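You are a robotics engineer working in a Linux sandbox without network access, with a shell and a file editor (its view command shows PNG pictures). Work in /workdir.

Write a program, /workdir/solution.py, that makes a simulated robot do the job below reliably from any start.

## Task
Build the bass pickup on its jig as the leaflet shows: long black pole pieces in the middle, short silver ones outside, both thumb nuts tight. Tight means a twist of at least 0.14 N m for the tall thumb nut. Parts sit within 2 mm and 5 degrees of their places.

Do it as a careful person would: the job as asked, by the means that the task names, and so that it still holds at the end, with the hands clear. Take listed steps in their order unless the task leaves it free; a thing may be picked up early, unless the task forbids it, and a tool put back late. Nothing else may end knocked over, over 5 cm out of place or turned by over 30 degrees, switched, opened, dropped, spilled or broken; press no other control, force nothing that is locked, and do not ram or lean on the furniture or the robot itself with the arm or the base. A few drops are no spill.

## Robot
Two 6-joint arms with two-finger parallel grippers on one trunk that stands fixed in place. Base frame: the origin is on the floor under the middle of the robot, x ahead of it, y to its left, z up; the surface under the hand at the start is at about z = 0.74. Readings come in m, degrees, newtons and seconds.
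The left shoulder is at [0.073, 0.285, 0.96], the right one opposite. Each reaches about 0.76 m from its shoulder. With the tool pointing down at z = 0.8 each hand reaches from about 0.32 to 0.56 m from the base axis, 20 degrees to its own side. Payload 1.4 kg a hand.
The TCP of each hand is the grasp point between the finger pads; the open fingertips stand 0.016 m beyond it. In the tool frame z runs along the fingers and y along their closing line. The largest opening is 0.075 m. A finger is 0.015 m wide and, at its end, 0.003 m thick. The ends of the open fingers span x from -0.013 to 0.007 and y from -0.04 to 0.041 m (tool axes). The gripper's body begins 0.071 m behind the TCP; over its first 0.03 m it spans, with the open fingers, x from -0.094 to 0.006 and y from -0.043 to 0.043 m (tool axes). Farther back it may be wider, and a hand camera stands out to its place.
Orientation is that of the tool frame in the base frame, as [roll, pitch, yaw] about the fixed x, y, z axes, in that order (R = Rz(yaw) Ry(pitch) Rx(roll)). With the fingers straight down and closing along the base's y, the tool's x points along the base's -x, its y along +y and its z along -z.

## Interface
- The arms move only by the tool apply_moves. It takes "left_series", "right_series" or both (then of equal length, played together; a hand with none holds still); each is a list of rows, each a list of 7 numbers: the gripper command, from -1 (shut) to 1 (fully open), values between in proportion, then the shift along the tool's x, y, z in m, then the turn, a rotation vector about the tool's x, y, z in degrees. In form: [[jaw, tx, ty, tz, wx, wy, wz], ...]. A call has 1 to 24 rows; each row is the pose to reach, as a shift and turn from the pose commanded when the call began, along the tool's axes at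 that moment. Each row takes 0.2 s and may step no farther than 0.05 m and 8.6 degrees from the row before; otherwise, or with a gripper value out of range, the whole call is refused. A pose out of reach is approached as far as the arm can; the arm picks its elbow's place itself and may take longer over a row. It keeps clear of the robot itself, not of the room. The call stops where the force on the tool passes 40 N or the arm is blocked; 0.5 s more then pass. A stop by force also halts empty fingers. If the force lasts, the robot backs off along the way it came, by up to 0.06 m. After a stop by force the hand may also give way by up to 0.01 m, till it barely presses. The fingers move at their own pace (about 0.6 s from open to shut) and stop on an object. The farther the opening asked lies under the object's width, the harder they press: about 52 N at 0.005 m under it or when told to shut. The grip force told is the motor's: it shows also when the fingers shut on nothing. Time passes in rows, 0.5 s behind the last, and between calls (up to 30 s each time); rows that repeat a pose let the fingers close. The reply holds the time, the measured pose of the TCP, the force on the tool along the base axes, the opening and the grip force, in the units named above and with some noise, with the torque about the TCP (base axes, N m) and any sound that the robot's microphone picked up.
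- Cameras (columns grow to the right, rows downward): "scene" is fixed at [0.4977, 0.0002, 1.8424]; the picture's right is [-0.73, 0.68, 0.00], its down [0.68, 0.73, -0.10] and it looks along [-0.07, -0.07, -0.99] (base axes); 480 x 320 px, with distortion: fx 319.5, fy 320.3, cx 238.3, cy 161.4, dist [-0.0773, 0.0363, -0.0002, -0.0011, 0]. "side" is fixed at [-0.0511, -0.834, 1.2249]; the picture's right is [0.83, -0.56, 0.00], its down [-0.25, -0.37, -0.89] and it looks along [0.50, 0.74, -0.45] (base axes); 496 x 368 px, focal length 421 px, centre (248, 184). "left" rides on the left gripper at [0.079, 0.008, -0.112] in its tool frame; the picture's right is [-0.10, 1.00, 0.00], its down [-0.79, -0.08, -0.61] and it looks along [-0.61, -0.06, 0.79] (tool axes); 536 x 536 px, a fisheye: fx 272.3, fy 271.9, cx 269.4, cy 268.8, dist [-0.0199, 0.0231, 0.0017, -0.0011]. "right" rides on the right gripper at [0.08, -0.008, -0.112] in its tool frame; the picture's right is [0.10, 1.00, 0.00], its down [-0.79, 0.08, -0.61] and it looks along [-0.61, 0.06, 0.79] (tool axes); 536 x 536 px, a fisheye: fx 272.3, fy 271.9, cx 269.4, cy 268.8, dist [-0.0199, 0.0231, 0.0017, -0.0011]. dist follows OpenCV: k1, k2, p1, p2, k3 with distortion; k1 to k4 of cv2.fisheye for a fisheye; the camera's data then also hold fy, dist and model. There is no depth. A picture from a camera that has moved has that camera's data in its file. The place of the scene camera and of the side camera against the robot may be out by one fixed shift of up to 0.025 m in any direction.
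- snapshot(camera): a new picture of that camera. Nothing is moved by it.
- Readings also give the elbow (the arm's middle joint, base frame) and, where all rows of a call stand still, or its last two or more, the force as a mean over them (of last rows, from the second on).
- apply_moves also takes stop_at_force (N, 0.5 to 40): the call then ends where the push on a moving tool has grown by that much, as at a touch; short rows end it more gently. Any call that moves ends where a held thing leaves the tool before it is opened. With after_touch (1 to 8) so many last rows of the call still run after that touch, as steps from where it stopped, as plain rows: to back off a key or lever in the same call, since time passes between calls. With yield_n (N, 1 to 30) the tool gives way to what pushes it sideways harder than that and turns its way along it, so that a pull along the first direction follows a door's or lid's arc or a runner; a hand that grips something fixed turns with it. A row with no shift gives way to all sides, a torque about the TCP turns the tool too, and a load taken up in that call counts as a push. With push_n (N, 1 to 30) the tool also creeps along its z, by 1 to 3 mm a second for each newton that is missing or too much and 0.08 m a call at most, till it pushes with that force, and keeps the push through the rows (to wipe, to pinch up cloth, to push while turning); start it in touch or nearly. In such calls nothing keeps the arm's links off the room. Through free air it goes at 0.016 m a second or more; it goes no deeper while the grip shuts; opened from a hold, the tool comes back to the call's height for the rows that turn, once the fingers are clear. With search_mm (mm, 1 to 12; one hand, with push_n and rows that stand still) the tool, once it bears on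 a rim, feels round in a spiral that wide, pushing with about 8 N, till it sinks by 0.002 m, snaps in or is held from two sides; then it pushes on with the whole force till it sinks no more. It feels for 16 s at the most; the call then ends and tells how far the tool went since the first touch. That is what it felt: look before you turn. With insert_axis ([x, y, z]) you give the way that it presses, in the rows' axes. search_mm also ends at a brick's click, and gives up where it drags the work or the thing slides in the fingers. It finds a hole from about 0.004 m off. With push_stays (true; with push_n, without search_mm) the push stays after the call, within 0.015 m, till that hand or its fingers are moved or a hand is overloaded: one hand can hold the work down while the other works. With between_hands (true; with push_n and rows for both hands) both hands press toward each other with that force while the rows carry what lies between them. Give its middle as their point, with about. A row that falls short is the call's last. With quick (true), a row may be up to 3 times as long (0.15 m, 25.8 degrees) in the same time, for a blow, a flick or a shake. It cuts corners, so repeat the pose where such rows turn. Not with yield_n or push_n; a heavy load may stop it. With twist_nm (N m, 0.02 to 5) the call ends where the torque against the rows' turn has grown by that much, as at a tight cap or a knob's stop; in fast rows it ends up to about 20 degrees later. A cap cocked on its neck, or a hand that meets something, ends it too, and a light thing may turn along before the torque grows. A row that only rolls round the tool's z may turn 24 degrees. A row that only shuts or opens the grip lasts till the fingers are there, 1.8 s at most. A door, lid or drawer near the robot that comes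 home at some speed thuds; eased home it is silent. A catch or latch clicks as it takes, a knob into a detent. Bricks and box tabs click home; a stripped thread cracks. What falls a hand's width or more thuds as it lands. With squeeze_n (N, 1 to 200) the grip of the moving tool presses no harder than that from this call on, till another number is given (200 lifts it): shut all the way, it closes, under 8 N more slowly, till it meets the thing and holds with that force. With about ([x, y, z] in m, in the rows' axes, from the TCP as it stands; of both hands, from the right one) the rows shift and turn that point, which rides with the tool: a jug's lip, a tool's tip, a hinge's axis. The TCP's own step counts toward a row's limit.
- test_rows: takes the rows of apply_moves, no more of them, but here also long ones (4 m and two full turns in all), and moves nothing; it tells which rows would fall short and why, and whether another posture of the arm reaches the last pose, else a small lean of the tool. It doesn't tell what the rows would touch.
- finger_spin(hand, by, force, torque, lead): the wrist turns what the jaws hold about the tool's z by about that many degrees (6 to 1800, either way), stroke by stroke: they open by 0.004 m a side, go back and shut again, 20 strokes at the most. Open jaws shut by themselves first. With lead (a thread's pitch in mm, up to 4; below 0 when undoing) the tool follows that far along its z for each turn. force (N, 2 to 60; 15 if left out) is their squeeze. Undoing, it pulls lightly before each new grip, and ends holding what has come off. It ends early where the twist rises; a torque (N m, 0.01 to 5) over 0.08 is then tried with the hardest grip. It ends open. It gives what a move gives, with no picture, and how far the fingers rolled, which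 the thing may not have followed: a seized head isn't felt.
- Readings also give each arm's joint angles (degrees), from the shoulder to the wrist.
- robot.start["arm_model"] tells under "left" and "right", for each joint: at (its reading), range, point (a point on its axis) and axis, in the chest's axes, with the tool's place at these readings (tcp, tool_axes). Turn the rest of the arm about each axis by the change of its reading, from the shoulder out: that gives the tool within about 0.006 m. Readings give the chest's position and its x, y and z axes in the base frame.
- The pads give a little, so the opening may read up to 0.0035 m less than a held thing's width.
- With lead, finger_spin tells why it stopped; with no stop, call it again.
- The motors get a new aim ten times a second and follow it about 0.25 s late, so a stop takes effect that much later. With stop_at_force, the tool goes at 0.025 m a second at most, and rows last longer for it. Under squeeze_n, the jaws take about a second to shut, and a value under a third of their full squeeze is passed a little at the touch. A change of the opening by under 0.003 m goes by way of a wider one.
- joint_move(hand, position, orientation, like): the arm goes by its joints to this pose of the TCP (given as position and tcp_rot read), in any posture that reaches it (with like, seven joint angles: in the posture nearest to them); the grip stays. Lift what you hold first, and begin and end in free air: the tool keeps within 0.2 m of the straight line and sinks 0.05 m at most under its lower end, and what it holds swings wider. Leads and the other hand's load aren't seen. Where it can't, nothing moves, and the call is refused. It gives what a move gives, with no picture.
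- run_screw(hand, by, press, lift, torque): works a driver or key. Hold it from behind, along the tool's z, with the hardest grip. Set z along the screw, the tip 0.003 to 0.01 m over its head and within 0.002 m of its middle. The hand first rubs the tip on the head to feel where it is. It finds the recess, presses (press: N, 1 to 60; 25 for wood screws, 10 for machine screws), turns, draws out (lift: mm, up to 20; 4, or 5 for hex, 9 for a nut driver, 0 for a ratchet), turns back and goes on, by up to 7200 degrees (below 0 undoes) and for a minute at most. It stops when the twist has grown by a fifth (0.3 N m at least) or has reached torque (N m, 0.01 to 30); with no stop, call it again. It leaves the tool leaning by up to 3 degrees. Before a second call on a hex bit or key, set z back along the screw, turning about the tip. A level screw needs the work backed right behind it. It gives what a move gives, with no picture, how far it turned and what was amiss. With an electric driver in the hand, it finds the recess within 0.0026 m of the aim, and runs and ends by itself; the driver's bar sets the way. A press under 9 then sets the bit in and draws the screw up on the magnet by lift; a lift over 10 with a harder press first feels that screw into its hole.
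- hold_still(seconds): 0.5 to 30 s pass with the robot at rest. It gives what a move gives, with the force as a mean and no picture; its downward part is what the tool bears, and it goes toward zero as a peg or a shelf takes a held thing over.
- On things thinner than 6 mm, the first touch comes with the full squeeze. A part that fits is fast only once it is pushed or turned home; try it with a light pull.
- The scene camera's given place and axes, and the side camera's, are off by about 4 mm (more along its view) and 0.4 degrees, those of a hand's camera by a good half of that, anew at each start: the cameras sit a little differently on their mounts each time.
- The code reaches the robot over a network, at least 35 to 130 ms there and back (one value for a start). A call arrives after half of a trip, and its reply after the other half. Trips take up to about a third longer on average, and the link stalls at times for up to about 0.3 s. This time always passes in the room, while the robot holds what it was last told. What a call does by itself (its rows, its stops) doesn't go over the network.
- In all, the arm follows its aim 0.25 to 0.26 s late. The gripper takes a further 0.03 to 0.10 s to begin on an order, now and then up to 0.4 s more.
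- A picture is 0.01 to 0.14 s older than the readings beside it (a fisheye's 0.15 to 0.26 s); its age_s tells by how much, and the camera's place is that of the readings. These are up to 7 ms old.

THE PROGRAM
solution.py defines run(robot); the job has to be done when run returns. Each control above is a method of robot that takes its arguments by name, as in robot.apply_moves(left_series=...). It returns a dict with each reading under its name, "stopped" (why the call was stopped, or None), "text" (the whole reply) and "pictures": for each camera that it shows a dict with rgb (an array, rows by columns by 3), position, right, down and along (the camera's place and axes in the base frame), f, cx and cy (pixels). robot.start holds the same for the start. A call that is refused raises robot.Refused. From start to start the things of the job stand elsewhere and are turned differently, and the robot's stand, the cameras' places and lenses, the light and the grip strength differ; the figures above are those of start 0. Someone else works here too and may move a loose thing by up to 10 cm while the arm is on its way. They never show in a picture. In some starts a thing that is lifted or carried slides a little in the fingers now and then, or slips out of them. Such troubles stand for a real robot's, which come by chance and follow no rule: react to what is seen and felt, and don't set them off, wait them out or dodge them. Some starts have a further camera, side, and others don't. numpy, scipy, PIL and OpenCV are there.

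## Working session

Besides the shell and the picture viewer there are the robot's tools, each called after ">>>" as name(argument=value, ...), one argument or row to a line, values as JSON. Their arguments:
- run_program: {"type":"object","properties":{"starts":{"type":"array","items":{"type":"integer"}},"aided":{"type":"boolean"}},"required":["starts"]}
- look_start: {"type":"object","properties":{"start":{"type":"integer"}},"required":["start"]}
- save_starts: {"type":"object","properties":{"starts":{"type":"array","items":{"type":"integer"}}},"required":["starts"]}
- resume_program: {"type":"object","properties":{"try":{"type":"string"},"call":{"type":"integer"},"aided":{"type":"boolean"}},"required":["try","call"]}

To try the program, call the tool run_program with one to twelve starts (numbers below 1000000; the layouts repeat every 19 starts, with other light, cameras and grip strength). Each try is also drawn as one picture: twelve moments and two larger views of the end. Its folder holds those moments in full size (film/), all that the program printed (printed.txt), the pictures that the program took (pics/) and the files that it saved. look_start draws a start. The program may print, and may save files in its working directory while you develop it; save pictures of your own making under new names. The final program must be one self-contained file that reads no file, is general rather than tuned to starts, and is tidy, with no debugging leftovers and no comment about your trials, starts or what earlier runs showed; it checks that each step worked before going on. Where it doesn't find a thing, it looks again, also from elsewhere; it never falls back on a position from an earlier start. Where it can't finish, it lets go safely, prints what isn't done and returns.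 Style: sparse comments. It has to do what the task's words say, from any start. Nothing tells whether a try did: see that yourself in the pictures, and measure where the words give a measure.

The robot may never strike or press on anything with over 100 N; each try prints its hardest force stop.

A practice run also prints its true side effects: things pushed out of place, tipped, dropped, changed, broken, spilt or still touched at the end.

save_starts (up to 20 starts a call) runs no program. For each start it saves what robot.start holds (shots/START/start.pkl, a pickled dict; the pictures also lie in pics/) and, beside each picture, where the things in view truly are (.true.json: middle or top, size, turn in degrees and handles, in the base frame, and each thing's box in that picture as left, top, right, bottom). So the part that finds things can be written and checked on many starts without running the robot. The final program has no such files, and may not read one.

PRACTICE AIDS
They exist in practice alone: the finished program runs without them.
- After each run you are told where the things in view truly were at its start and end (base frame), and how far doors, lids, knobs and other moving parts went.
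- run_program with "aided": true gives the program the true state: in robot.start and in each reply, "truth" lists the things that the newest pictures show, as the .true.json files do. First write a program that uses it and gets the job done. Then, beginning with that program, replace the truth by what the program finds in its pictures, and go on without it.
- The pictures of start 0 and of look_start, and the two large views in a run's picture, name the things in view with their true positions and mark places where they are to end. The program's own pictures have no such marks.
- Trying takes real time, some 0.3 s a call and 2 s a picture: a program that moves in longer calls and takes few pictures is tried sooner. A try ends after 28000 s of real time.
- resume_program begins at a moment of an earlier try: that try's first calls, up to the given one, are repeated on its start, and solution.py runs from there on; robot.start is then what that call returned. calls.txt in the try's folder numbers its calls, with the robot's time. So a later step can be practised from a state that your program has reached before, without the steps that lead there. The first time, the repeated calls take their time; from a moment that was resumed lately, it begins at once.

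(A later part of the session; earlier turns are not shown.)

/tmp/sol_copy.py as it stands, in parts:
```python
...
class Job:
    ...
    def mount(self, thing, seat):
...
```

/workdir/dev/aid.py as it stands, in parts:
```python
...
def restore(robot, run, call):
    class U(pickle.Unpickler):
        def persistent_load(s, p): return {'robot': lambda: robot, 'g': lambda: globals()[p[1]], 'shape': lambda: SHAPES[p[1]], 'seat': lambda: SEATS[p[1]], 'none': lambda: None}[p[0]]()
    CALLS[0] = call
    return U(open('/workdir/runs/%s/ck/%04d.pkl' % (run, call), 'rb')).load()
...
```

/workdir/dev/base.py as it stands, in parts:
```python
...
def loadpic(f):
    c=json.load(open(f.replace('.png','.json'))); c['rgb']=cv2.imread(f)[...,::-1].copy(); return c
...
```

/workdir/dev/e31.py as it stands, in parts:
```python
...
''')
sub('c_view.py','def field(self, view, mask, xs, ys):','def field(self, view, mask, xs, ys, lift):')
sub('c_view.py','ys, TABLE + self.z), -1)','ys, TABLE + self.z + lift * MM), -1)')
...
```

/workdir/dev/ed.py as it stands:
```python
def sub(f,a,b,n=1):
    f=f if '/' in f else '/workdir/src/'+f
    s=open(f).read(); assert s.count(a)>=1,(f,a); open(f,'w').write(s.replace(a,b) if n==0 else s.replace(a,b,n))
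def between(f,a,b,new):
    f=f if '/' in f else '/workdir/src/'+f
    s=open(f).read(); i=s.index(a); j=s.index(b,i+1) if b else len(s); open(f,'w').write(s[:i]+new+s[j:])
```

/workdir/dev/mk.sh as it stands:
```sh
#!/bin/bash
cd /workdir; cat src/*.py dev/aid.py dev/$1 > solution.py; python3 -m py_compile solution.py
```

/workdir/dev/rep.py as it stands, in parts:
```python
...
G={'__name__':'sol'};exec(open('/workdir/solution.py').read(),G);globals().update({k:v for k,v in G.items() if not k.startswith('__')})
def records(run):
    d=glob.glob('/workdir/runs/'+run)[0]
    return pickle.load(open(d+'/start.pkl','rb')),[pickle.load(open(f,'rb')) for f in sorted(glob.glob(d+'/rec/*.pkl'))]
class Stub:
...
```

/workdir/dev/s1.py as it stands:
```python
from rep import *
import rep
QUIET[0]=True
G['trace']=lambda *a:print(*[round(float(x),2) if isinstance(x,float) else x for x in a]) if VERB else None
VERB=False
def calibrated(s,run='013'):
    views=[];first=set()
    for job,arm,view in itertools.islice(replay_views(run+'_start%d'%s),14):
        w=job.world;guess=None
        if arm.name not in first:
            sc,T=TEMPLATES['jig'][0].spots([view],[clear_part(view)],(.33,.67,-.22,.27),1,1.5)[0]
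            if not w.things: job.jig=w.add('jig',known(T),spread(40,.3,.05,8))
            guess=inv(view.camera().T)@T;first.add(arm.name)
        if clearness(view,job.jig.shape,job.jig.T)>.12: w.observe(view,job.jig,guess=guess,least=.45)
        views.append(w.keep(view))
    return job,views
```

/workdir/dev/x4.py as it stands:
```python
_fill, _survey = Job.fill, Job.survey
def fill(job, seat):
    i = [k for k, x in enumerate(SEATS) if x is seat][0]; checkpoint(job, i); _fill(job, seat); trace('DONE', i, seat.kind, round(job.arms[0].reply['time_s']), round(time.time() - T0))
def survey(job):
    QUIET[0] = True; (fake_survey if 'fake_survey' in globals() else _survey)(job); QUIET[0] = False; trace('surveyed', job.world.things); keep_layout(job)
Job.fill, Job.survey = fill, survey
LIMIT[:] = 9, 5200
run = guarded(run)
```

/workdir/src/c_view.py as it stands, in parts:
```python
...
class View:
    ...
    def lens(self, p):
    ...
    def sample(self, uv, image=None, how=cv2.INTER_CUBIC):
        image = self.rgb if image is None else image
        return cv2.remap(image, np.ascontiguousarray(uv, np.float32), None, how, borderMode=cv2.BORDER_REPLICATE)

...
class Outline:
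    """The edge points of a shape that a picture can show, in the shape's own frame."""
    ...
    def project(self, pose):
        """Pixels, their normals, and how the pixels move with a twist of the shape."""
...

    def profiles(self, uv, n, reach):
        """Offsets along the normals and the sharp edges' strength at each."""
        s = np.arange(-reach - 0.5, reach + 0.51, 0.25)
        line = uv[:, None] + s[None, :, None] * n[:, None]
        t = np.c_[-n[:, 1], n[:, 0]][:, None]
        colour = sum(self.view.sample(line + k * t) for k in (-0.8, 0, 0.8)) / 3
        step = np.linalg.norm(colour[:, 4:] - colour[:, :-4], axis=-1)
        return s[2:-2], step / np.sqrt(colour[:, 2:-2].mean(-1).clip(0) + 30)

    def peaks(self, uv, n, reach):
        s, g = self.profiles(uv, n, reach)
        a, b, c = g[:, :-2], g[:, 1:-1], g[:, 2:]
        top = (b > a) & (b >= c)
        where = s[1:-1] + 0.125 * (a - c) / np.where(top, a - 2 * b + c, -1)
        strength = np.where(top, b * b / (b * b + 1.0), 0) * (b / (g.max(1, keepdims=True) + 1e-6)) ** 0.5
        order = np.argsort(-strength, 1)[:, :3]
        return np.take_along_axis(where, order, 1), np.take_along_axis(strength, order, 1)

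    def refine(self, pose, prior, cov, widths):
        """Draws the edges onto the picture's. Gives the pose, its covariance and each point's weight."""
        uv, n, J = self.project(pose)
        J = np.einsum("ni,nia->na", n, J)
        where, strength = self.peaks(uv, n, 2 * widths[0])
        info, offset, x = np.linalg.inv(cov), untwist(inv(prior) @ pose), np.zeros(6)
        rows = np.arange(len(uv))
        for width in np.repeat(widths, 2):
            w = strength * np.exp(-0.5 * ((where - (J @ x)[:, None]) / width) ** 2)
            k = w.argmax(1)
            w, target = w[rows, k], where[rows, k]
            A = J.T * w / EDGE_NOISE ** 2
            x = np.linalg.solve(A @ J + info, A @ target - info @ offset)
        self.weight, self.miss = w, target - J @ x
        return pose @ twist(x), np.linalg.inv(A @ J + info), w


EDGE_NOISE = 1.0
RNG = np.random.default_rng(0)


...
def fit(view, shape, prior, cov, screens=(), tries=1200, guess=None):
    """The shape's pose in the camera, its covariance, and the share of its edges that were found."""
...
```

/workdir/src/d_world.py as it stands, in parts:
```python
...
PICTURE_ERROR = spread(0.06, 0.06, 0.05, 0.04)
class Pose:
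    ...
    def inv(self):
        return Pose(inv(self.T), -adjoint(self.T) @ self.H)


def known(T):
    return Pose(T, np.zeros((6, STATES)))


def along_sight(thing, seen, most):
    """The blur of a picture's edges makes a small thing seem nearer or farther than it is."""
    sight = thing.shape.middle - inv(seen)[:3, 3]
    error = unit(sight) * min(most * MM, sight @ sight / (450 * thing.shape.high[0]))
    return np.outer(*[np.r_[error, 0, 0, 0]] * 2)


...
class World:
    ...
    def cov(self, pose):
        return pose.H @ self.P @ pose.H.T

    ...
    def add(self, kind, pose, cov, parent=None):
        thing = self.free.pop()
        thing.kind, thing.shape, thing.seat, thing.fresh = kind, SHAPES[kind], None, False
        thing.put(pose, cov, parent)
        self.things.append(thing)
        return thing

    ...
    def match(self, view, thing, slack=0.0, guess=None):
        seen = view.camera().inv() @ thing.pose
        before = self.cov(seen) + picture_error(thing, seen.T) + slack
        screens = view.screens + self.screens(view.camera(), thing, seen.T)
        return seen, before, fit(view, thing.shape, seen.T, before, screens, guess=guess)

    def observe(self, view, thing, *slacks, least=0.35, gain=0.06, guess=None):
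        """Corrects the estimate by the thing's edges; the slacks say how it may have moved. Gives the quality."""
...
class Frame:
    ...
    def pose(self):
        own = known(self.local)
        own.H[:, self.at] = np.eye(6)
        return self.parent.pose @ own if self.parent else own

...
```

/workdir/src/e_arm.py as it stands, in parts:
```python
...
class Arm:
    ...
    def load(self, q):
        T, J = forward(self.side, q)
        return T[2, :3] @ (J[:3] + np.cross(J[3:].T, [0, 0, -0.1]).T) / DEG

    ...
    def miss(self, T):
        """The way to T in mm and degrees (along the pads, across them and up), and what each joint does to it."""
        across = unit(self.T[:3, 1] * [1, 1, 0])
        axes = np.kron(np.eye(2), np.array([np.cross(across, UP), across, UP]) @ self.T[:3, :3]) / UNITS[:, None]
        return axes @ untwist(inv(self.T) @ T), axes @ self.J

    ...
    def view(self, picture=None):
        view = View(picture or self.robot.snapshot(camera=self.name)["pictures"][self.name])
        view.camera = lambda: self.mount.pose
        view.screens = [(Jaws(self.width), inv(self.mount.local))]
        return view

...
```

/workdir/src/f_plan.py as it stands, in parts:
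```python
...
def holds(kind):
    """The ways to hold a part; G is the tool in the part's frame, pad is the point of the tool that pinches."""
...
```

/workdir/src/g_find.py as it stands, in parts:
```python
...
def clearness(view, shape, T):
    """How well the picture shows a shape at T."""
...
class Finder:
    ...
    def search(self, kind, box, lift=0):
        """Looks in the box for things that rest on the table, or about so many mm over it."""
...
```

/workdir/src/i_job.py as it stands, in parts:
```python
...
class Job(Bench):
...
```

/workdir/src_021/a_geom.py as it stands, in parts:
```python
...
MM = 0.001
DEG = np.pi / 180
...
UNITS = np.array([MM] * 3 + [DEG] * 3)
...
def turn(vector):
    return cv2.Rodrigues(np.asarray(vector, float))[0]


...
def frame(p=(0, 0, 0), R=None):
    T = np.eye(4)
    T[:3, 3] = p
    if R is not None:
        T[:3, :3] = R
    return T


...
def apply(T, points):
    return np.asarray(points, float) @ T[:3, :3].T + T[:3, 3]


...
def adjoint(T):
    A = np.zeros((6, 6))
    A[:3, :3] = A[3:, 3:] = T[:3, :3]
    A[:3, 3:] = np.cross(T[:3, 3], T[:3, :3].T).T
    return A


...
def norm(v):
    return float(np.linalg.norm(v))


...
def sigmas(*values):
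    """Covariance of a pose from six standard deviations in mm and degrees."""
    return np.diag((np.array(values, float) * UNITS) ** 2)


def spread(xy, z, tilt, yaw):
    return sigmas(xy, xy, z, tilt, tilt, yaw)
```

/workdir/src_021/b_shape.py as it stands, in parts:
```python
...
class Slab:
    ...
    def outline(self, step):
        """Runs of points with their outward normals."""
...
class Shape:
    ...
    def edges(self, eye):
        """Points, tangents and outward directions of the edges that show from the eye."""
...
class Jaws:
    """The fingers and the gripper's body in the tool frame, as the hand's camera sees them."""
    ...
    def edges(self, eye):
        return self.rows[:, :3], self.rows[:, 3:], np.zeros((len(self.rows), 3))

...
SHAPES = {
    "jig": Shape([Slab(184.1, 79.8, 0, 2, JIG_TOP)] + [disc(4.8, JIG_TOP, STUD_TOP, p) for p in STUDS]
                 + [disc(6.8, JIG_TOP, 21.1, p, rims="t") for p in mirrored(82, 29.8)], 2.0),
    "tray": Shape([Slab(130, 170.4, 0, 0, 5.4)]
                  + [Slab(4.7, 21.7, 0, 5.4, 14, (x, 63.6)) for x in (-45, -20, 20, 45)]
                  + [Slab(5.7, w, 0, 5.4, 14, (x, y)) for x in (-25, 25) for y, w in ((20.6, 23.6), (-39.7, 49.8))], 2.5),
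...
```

View /workdir/v/a.png

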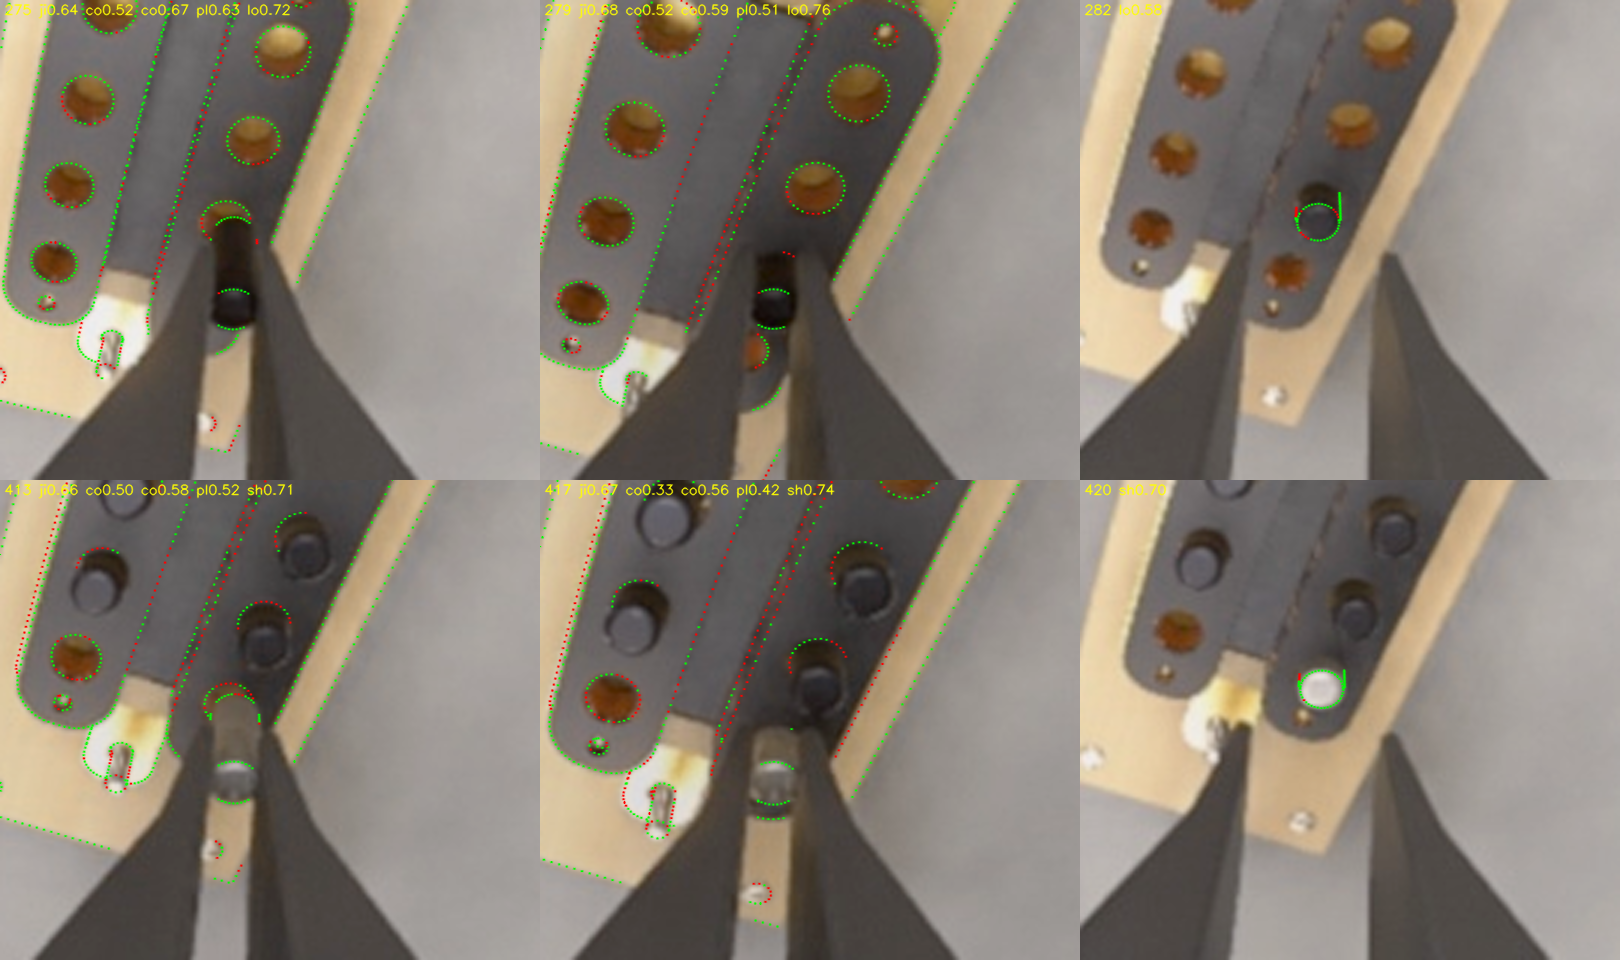

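```bash
cd /workdir; cp -r src src_023; cd dev; cat rep.py; python3 - <<'E'
from ed import *
between('c_view.py','    def profiles(self','    def refine(', '''    def peaks(self, uv, n, reach):
        """The three clearest edges along each normal: their offsets and strengths. Blur is even only in linear light."""
        s = np.arange(-reach - 0.5, reach + 0.51, 0.25)
        line = uv[:, None] + s[None, :, None] * n[:, None]
        t = np.c_[-n[:, 1], n[:, 0]][:, None]
        colour = (sum(self.view.sample(line + k * t) for k in (-0.8, 0, 0.8)) / 3).clip(0)
        light = colour ** GAMMA
        step = np.linalg.norm(light[:, 4:] - light[:, :-4], axis=-1)
        g = np.linalg.norm(colour[:, 4:] - colour[:, :-4], axis=-1) / np.sqrt(colour[:, 2:-2].mean(-1) + 30)
        a, b, c = step[:, :-2], step[:, 1:-1], step[:, 2:]
        top = (b > a) & (b >= c)
        where = s[3:-3] + 0.125 * (a - c) / np.where(top, a - 2 * b + c, -1)
        g = ndimage.maximum_filter1d(g, 3, axis=1)[:, 1:-1]
        strength = np.where(top, g * g / (g * g + 1.0), 0) * (g / (g.max(1, keepdims=True) + 1e-6)) ** 0.5
        order = np.argsort(-strength, 1)[:, :3]
        return np.take_along_axis(where, order, 1), np.take_along_axis(strength, order, 1)

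''')
sub('c_view.py','EDGE_NOISE = 1.0\n','EDGE_NOISE = 1.0\nGAMMA = 2.2\n')
E
./mk.sh x4.py
```

```text
# replays recorded replies: from rep import *; robot=Replay(dir)
import pickle,os,sys,glob,time,json,numpy as np
G={'__name__':'sol'};exec(open('/workdir/solution.py').read(),G);globals().update({k:v for k,v in G.items() if not k.startswith('__')})
def records(run):
    d=glob.glob('/workdir/runs/'+run)[0]
    return pickle.load(open(d+'/start.pkl','rb')),[pickle.load(open(f,'rb')) for f in sorted(glob.glob(d+'/rec/*.pkl'))]
class Stub:
    def __init__(s,start): s.start=start
def replay_views(run):
    """yields (job, arm, view) for each hand picture"""
    start,rec=records(run);job=Job(Stub(start))
    for arm in job.arms: arm.find_mount(arm.view(start['pictures'][arm.name]))
    for name,r in rec:
        if name!='snapshot':
            for arm in job.arms:
                q=np.array(r[arm.name+'_joint angles'])[[0,1,3,4,5,6]]
                if np.abs(q-arm.q).max()>0.3: arm.take(r)
        else:
            for arm in job.arms:
                if arm.name in r['pictures']: yield job,arm,arm.view(r['pictures'][arm.name])
def truths(run):
    start,rec=records(run);L=list(start['truth'])
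    for name,r in rec: L+=r.get('truth') or []
    return list({(t['name'],tuple(np.round(t['centre'],2))):t for t in L}.values())
```

```bash
cd /workdir/dev; cat > b1.py <<'E'
# signed edge residuals (outward, px) by kind, for a gamma
import s1,sys
from s1 import *
from collections import defaultdict
G['GAMMA']=float(sys.argv[1])
_init=Outline.__init__
def init(s,view,shape,pose,screens=()):
    _init(s,view,shape,pose,screens);p,t,out=shape.edges(inv(pose)[:3,3])
    d={tuple(a):o for a,o in zip(p,out)};s.out=np.array([d[tuple(a)] for a in s.p]).reshape(-1,3)
Outline.__init__=init
R=defaultdict(list);Q=defaultdict(list);JR=[]
for s in (0,3,4,7,8,9,10,11,12,14,16,18):
    start,rec=records('022_start%d'%s);job=Job(Stub(start))
    for arm in job.arms:
        view=arm.view(start['pictures'][arm.name]);seen=arm.mount.pose.inv()@arm.pose
        m=fit(view,Jaws(arm.width),seen.T,job.world.cov(seen)+spread(.25,.25,.05,.05),tries=3000);Q['jaws'].append(m.quality)
        o=m.outline
        if len(o.p)==146: JR.append([np.average(o.miss[a:b],weights=o.weight[a:b]+1e-6) for k in (0,73) for a,b in np.array([(0,16),(16,40),(40,43),(43,73)])+k])
    job,views=calibrated(s,'022');w=job.world
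    for kind,T in pickle.load(open('/workdir/runs/022_start%d/layout.pkl'%s,'rb')):
        if kind not in('jig',): w.add(kind,known(T),spread(1,.3,.3,.5))
    for t in w.things:
        if t.kind=='leaflet':continue
        c=np.array([clearness(v,t.shape,t.T) for v in views])
        for k in np.argsort(-c)[:3]:
            if c[k]<.15: continue
            v=views[k];seen,b,m=w.match(v,t);w.observe(v,t);o=m.outline
            if len(o.p)<12: continue
            Q[t.kind].append(m.quality);uv,n,J=o.project(m.pose)
            d=v.lens(apply(m.pose,o.p+o.out*1e-4))-uv;sg=np.sign((d*n).sum(1))
            R[t.kind].append(np.average(o.miss*sg,weights=o.weight+1e-6))
for k in Q: print('%-11s q %.3f  out %.2f'%(k,np.mean(Q[k]),np.mean(R[k]) if R[k] else 0),len(Q[k]))
print(np.mean(JR,0),len(JR))
E
(python3 b1.py 1.0 > /tmp/b1.txt 2>&1 &  python3 b1.py 2.2 > /tmp/b2.txt 2>&1; wait); paste /tmp/b1.txt /tmp/b2.txt
```

```text
jaws        q 0.866  out 0.00 24	jaws        q 0.751  out 0.00 24
jig         q 0.731  out -0.00 36	jig         q 0.699  out 0.00 36
tray        q 0.671  out 0.00 36	tray        q 0.622  out 0.01 36
rack        q 0.686  out 0.05 36	rack        q 0.634  out 0.03 36
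shell       q 0.752  out 0.03 35	shell       q 0.676  out -0.09 35
plate       q 0.572  out 0.01 31	plate       q 0.541  out 0.03 31
coil        q 0.628  out 0.05 62	coil        q 0.573  out 0.06 62
long pole   q 0.705  out -0.05 144	long pole   q 0.668  out 0.04 144
short pole  q 0.574  out -0.07 141	short pole  q 0.487  out -0.12 132
spacer      q 0.725  out 0.03 72	spacer      q 0.693  out -0.09 72
nut         q 0.664  out -0.02 63	nut         q 0.620  out -0.02 63
bar         q 0.620  out -0.03 33	bar         q 0.650  out 0.00 33
[ 0.14  0.02 -0.26 -0.1  -0.13  0.09  0.19  0.02] 24	[ 0.36 -0.02 -0.51 -0.13 -0.35  0.14  0.52  0.05] 24
```

```bash
cd /workdir/dev; cat > b2.py <<'E'
from rep import *
import cv2
for s in (0,3,4,7,8,9,10,11):
    start=pickle.load(open('/workdir/runs/022_start%d/start.pkl'%s,'rb'));job=Job(Stub(start))
    for arm in job.arms:
        view=arm.view(start['pictures'][arm.name]);seen=arm.mount.pose.inv()@arm.pose
        m=fit(view,Jaws(arm.width),seen.T,job.world.cov(seen)+spread(.25,.25,.05,.05),tries=3000);o=m.outline
        uv,n,J=o.project(m.pose);best=None
        for a,b in ((18,39),(91,112)):
            x=np.arange(-5,5.01,.25);P=view.sample(uv[a:b,None]+(x[None,:,None]+o.miss[a:b,None,None])*n[a:b,None]).mean(-1)
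            if P[:,0].mean()>P[:,-1].mean():P=P[:,::-1]
            sc=(P[:,-1].std()+P[:,0].std())/(P[:,-1].mean()-P[:,0].mean())
            if best is None or sc<best[0]:best=sc,np.median(P,0)
        if best[0]<.08:
            p=best[1];sk=[]
            for g in (1,1.5,2.2):
                q=(p**g-p[:4].mean()**g)/(p[-4:].mean()**g-p[:4].mean()**g);c=[np.interp(f,np.maximum.accumulate(q),x) for f in (.1,.5,.9)];sk.append((round(c[1]-c[0],2),round(c[2]-c[1],2)))
            print(s,arm.name,p[4:-4:2].round(),sk)
E
python3 b2.py
```

```text
0 left [ 21.  21.  20.  17.  13.  17.  37.  72. 112. 139. 150. 150. 147. 145. 144. 143. 142.] [(np.float64(0.69), np.float64(0.66)), (np.float64(0.69), np.float64(0.6)), (np.float64(0.64), np.float64(0.51))]
0 right [ 31.  31.  30.  26.  22.  24.  48.  90. 138. 170. 181. 179. 175. 173. 172. 172. 171.] [(np.float64(0.67), np.float64(0.65)), (np.float64(0.7), np.float64(0.58)), (np.float64(0.65), np.float64(0.5))]
3 right [ 32.  32.  30.  26.  24.  31.  59. 105. 155. 193. 210. 214. 211. 208. 208. 208. 209.] [(np.float64(0.79), np.float64(0.81)), (np.float64(0.81), np.float64(0.73)), (np.float64(0.78), np.float64(0.64))]
4 left [ 26.  25.  24.  21.  22.  32.  58.  97. 135. 162. 176. 180. 177. 175. 174. 174. 174.] [(np.float64(0.84), np.float64(0.89)), (np.float64(0.87), np.float64(0.8)), (np.float64(0.82), np.float64(0.71))]
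4 right [ 29.  28.  26.  23.  22.  30.  50.  87. 125. 152. 165. 165. 162. 160. 159. 159. 159.] [(np.float64(0.77), np.float64(0.79)), (np.float64(0.77), np.float64(0.7)), (np.float64(0.75), np.float64(0.61))]
7 right [ 24.  24.  22.  18.  15.  20.  45.  84. 134. 166. 179. 177. 174. 172. 171. 171. 171.] [(np.float64(0.74), np.float64(0.67)), (np.float64(0.73), np.float64(0.6)), (np.float64(0.65), np.float64(0.52))]
8 left [ 32.  32.  30.  27.  23.  26.  48.  86. 130. 161. 173. 172. 169. 166. 166. 165. 165.] [(np.float64(0.69), np.float64(0.68)), (np.float64(0.71), np.float64(0.6)), (np.float64(0.67), np.float64(0.53))]
8 right [ 35.  34.  33.  30.  26.  31.  52. 100. 150. 189. 203. 200. 197. 194. 193. 192. 192.] [(np.float64(0.67), np.float64(0.66)), (np.float64(0.7), np.float64(0.58)), (np.float64(0.67), np.float64(0.49))]
9 left [ 26.  25.  24.  21.  17.  22.  40.  80. 125. 154. 164. 163. 159. 158. 158. 157. 157.] [(np.float64(0.64), np.float64(0.68)), (np.float64(0.68), np.float64(0.61)), (np.float64(0.63), np.float64(0.53))]
9 right [ 22.  22.  21.  19.  20.  26.  44.  68.  92. 110. 119. 122. 122. 121. 119. 118. 119.] [(np.float64(0.84), np.float64(0.91)), (np.float64(0.89), np.float64(0.8)), (np.float64(0.87), np.float64(0.69))]
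10 left [ 27.  27.  25.  22.  19.  25.  51.  94. 142. 174. 187. 186. 183. 181. 180. 180. 179.] [(np.float64(0.73), np.float64(0.74)), (np.float64(0.73), np.float64(0.66)), (np.float64(0.7), np.float64(0.57))]
10 right [ 22.  21.  19.  20.  25.  40.  61.  85. 110. 128. 139. 144. 146. 145. 144. 143. 143.] [(np.float64(1.14), np.float64(1.19)), (np.float64(1.14), np.float64(1.1)), (np.float64(1.08), np.float64(0.99))]
11 left [ 30.  30.  29.  26.  24.  30.  51.  92. 133. 166. 179. 180. 177. 175. 175. 174. 174.] [(np.float64(0.74), np.float64(0.77)), (np.float64(0.74), np.float64(0.69)), (np.float64(0.76), np.float64(0.56))]
11 right [ 21.  20.  19.  20.  26.  36.  51.  69.  85.  99. 108. 113. 115. 115. 114. 114. 114.] [(np.float64(1.22), np.float64(1.28)), (np.float64(1.24), np.float64(1.19)), (np.float64(1.17), np.float64(1.07))]
```

```bash
cd /workdir/dev; python3 - <<'E'
from ed import *
between('c_view.py','    def peaks(self','    def refine(', '''    def peaks(self, uv, n, reach):
        """The three clearest edges along each normal: their offsets and strengths."""
        s = np.arange(-reach - 0.5, reach + 0.51, 0.25)
        line = uv[:, None] + s[None, :, None] * n[:, None]
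        t = np.c_[-n[:, 1], n[:, 0]][:, None]
        colour = sum(self.view.sample(line + k * t) for k in (-0.8, 0, 0.8)) / 3
        step = np.linalg.norm(colour[:, 4:] - colour[:, :-4], axis=-1)
        a, b, c = step[:, :-2], step[:, 1:-1], step[:, 2:]
        top = (b > a) & (b >= c)
        where = s[3:-3] + 0.125 * (a - c) / np.where(top, a - 2 * b + c, -1)
        g = b / np.sqrt(colour[:, 3:-3].mean(-1).clip(0) + 30)
        strength = np.where(top, g * g / (g * g + 1.0), 0) * (g / (g.max(1, keepdims=True) + 1e-6)) ** 0.5
        order = np.argsort(-strength, 1)[:, :3]
        return np.take_along_axis(where, order, 1), np.take_along_axis(strength, order, 1)

''')
sub('c_view.py','GAMMA = 2.2\n','')
E
./mk.sh x4.py
cat > old.py <<'E'
def old_peaks(self, uv, n, reach):
    s = np.arange(-reach - 0.5, reach + 0.51, 0.25)
    line = uv[:, None] + s[None, :, None] * n[:, None]
    t = np.c_[-n[:, 1], n[:, 0]][:, None]
    colour = sum(self.view.sample(line + k * t) for k in (-0.8, 0, 0.8)) / 3
    step = np.linalg.norm(colour[:, 4:] - colour[:, :-4], axis=-1)
    s,g= s[2:-2], step / np.sqrt(colour[:, 2:-2].mean(-1).clip(0) + 30)
    a, b, c = g[:, :-2], g[:, 1:-1], g[:, 2:]
    top = (b > a) & (b >= c)
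    where = s[1:-1] + 0.125 * (a - c) / np.where(top, a - 2 * b + c, -1)
    strength = np.where(top, b * b / (b * b + 1.0), 0) * (b / (g.max(1, keepdims=True) + 1e-6)) ** 0.5
    order = np.argsort(-strength, 1)[:, :3]
    return np.take_along_axis(where, order, 1), np.take_along_axis(strength, order, 1)
E
sed -i "s/^G\['GAMMA'\].*/if sys.argv[1]=='old': exec(open('old.py').read());Outline.peaks=old_peaks/" b1.py
(python3 b1.py old > /tmp/b1.txt 2>&1 &  python3 b1.py new > /tmp/b2.txt 2>&1; wait); paste /tmp/b1.txt /tmp/b2.txt; ls ../runs/023_start5/pics | sed -n 150,156p; grep -n "see 26[0-9]" ../runs/023_start5/dbg.txt | head -3; python3 -c "
import json;[print(t) for t in json.load(open('/workdir/shots/0/pics/000_scene.true.json'))]" | cut -c1-260 | awk 'NR<=22'
```

```text
jaws        q 0.880  out 0.00 24	jaws        q 0.851  out 0.00 24
jig         q 0.734  out -0.00 36	jig         q 0.731  out -0.00 36
tray        q 0.667  out 0.00 36	tray        q 0.670  out 0.00 36
rack        q 0.651  out 0.05 36	rack        q 0.684  out 0.05 36
shell       q 0.686  out 0.09 35	shell       q 0.745  out 0.03 35
plate       q 0.573  out 0.00 31	plate       q 0.572  out 0.01 31
coil        q 0.620  out 0.03 62	coil        q 0.626  out 0.05 62
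long pole   q 0.680  out -0.07 144	long pole   q 0.698  out -0.05 144
short pole  q 0.577  out -0.03 142	short pole  q 0.567  out -0.06 141
spacer      q 0.670  out 0.10 72	spacer      q 0.722  out 0.03 72
nut         q 0.677  out -0.02 63	nut         q 0.664  out -0.02 63
bar         q 0.589  out -0.02 33	bar         q 0.619  out -0.03 33
[ 0.05  0.04 -0.02 -0.06 -0.03  0.07 -0.05 -0.03] 24	[ 0.14  0.02 -0.26 -0.1  -0.13  0.09  0.19  0.02] 24
207_left.png
210_left.json
210_left.png
214_left.json
214_left.png
216_left.json
216_left.png
196: 263    see 261 r longpole:0.81(8.7,0.6)
197: 265    see 263 r jig:0.68(0.7,0.1) coil:0.52(0.4,0.1) coil:0.57(0.1,0.0) plate:0.49(0.1,0.0) longpole:0.71(9.5,0.1)
198: 265    see 265 r jig:0.68(0.5,0.1) coil:0.57(0.2,0.0) coil:0.60(0.1,0.0) plate:0.51(0.1,0.0) longpole:0.69(8.2,0.0)
time_s
things
```

```bash
cd /workdir/dev; ls ../runs/023_start5/pics | grep -E "^26[0-9].*png"; cat > hp.py <<'E'
# data set of held poles from a run
from rep import *
import re
from base import loadpic,grid,save
def ck(run,call):
    c=max(n for n in [int(f[-8:-4]) for f in glob.glob('/workdir/runs/%s/ck/*.pkl'%run)] if n<=call)
    return restore(None,run,c)[0]
def picks(run,kinds=('long pole','short pole')):
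    L=open('/workdir/runs/%s/dbg.txt'%run).read().split('\n');out=[]
    for i,l in enumerate(L):
        m=re.match(r' *(\d+) way ([a-z ]+)\(.*?,([\d.]+)\) <(\w+) w\S+ p(\S+) ',l)
        if not m or m[2] not in kinds or float(m[3])>10: continue
        d=dict(run=run,kind=m[2],arm=m[4],pitch=int(m[5]),pics=[],call=int(m[1]),tap=None,notes=[]);on=False
        for l in L[i+1:]:
            if ' way ' in l or 'MISHAP' in l: break
            if ' tap ' in l: d['tap']='True' in l;break
            if ' grasp ' in l: d['miss']=np.array(l.split('[')[1].split(']')[0].split(),float)
            if ' width ' in l: d['width']=float(l.split()[-1]);on=True
            k=re.search(r'see (\d+) ',l)
            if k and on and 'pole' in l: d['pics'].append(int(k[1]));d['notes'].append(l.split()[-1])
        if d['pics']: out.append(d)
    return out
def setup(d):
    job=ck(d['run'],d['call']);arm=[a for a in job.arms if a.name==d['arm']][0];arm.width=d['width']*MM
    hold=[h for h in holds(d['kind']) if abs(np.arcsin(-h.G[2,0])/DEG-d['pitch'])<1][0]
    x=d['miss']*UNITS;R=hold.G[:3,:3];A=np.array([[1,0,0],[0,1,0],[0,0,1.]])
    G=frame(hold.G[:3,3]-x[:3]*[1,0,1],turn(-x[3:]*[0,1,0])@R)
    return arm,hold,inv(G)
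def picture(d,arm,c): return arm.view(loadpic('/workdir/runs/%s/pics/%03d_%s.png'%(d['run'],c,d['arm'])))
RUNS=['023_start%d'%s for s in (1,3,4,5,7,9,10,11,12,14,16)]
E
cat > b3.py <<'E'
from hp import *
if sys.argv[1]=='old': exec(open('old.py').read());Outline.peaks=old_peaks
for run in RUNS:
  for d in picks(run):
    arm,hold,local=setup(d);res=[]
    for c in d['pics'][:3]:
        v=picture(d,arm,c);seen=inv(arm.mount.local)@local
        class T:shape=SHAPES[d['kind']]
        A=adjoint(inv(local)@frame(hold.pad))
        cov=A@sigmas(.7,.25,.5,.5,1.2,.1)@A.T+along_sight(T,seen,9)+PICTURE_ERROR
        m=fit(v,T.shape,seen,cov,v.screens)
        res.append('%.2f/%d/%+.1f'%(m.quality,len(m.outline.p),(norm(m.pose[:3,3])-norm(seen[:3,3]))*1e3))
    print(run[9:],d['call'],d['kind'][0],d['arm'][0],d['pitch'],d['tap'],*res)
E
(python3 b3.py old > /tmp/b1.txt 2>&1 &  python3 b3.py new > /tmp/b2.txt 2>&1; wait); paste /tmp/b1.txt <(cut -d' ' -f7- /tmp/b2.txt)
```

```text
261_left.png
265_left.png
Traceback (most recent call last):	
  File "/workdir/dev/b3.py", line 7, in <module>	in <module>
    v=picture(d,arm,c);seen=inv(arm.mount.local)@local	
  File "/workdir/dev/hp.py", line 29, in picture	in picture
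    def picture(d,arm,c): return arm.view(loadpic('/workdir/runs/%s/pics/%03d_%s.png'%(d['run'],c,d['arm'])))	return arm.view(loadpic('/workdir/runs/%s/pics/%03d_%s.png'%(d['run'],c,d['arm'])))
  File "/workdir/dev/base.py", line 5, in loadpic	in loadpic
    c=json.load(open(f.replace('.png','.json'))); c['rgb']=cv2.imread(f)[...,::-1].copy(); return c	return c
FileNotFoundError: [Errno 2] No such file or directory: '/workdir/runs/023_start1/pics/242_right.json'	or directory: '/workdir/runs/023_start1/pics/242_right.json'
```

```bash
cd /workdir/dev; ls ../runs/023_start5/pics | grep png | tr '\n' ' ' | cut -c1-1500; echo; grep -n snapshot ../runs/023_start5/calls.txt | awk '{print $1}' | cut -d: -f2| tr '\n' ' ' | cut -c1-500
```

```text
000_left.png 000_right.png 000_scene.png 000_side.png 005_left.png 008_left.png 010_left.png 013_left.png 015_left.png 018_left.png 020_left.png 024_right.png 027_right.png 029_right.png 032_right.png 034_right.png 037_right.png 039_right.png 043_left.png 047_left.png 050_left.png 052_left.png 055_left.png 057_left.png 059_left.png 063_left.png 066_left.png 068_left.png 070_left.png 072_left.png 075_left.png 077_left.png 079_left.png 081_left.png 084_left.png 088_left.png 092_left.png 094_left.png 096_left.png 098_left.png 102_left.png 105_left.png 108_left.png 110_left.png 112_left.png 114_left.png 116_left.png 119_left.png 121_left.png 125_left.png 132_right.png 134_right.png 137_right.png 145_right.png 151_right.png 154_right.png 156_right.png 158_right.png 161_right.png 163_right.png 167_right.png 171_right.png 173_right.png 176_right.png 179_right.png 182_right.png 185_right.png 187_right.png 189_right.png 191_right.png 196_right.png 200_left.png 203_left.png 205_left.png 207_left.png 210_left.png 214_left.png 216_left.png 218_left.png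 220_left.png 222_left.png 224_left.png 226_left.png 229_left.png 233_left.png 237_left.png 239_left.png 243_left.png 247_left.png 250_left.png 253_left.png 256_left.png 258_left.png 261_left.png 265_left.png 270_right.png 272_right.png 275_right.png 277_right.png 280_right.png 285_right.png 287_right.png 290_right.png 293_right.png 296_right.png 298_right.png 300_right.png 303_right.png 305_right.png 307_right.png 309_right.png 311_right.p

4 6 8 10 12 14 16 19 21 23 25 27 29 31 34 37 39 41 43 45 47 50 52 54 56 58 60 62 64 66 68 72 75 77 79 81 84 87 89 91 93 95 97 99 101 105 110 112 115 122 127 130 132 134 136 138 142 145 147 150 153 156 158 160 162 164 168 172 174 176 178 181 184 186 188 190 192 194 196 198 202 206 208 211 215 218 221 223 225 228 232 236 238 241 243 246 250 252 255 258 261 263 265 267 269 271 273 275 277 279 282 284 286 289 292 295 297 299 301 303 305 307 309 312 314 316 319 321 324 327 329 331 333 335 337 339 341
```

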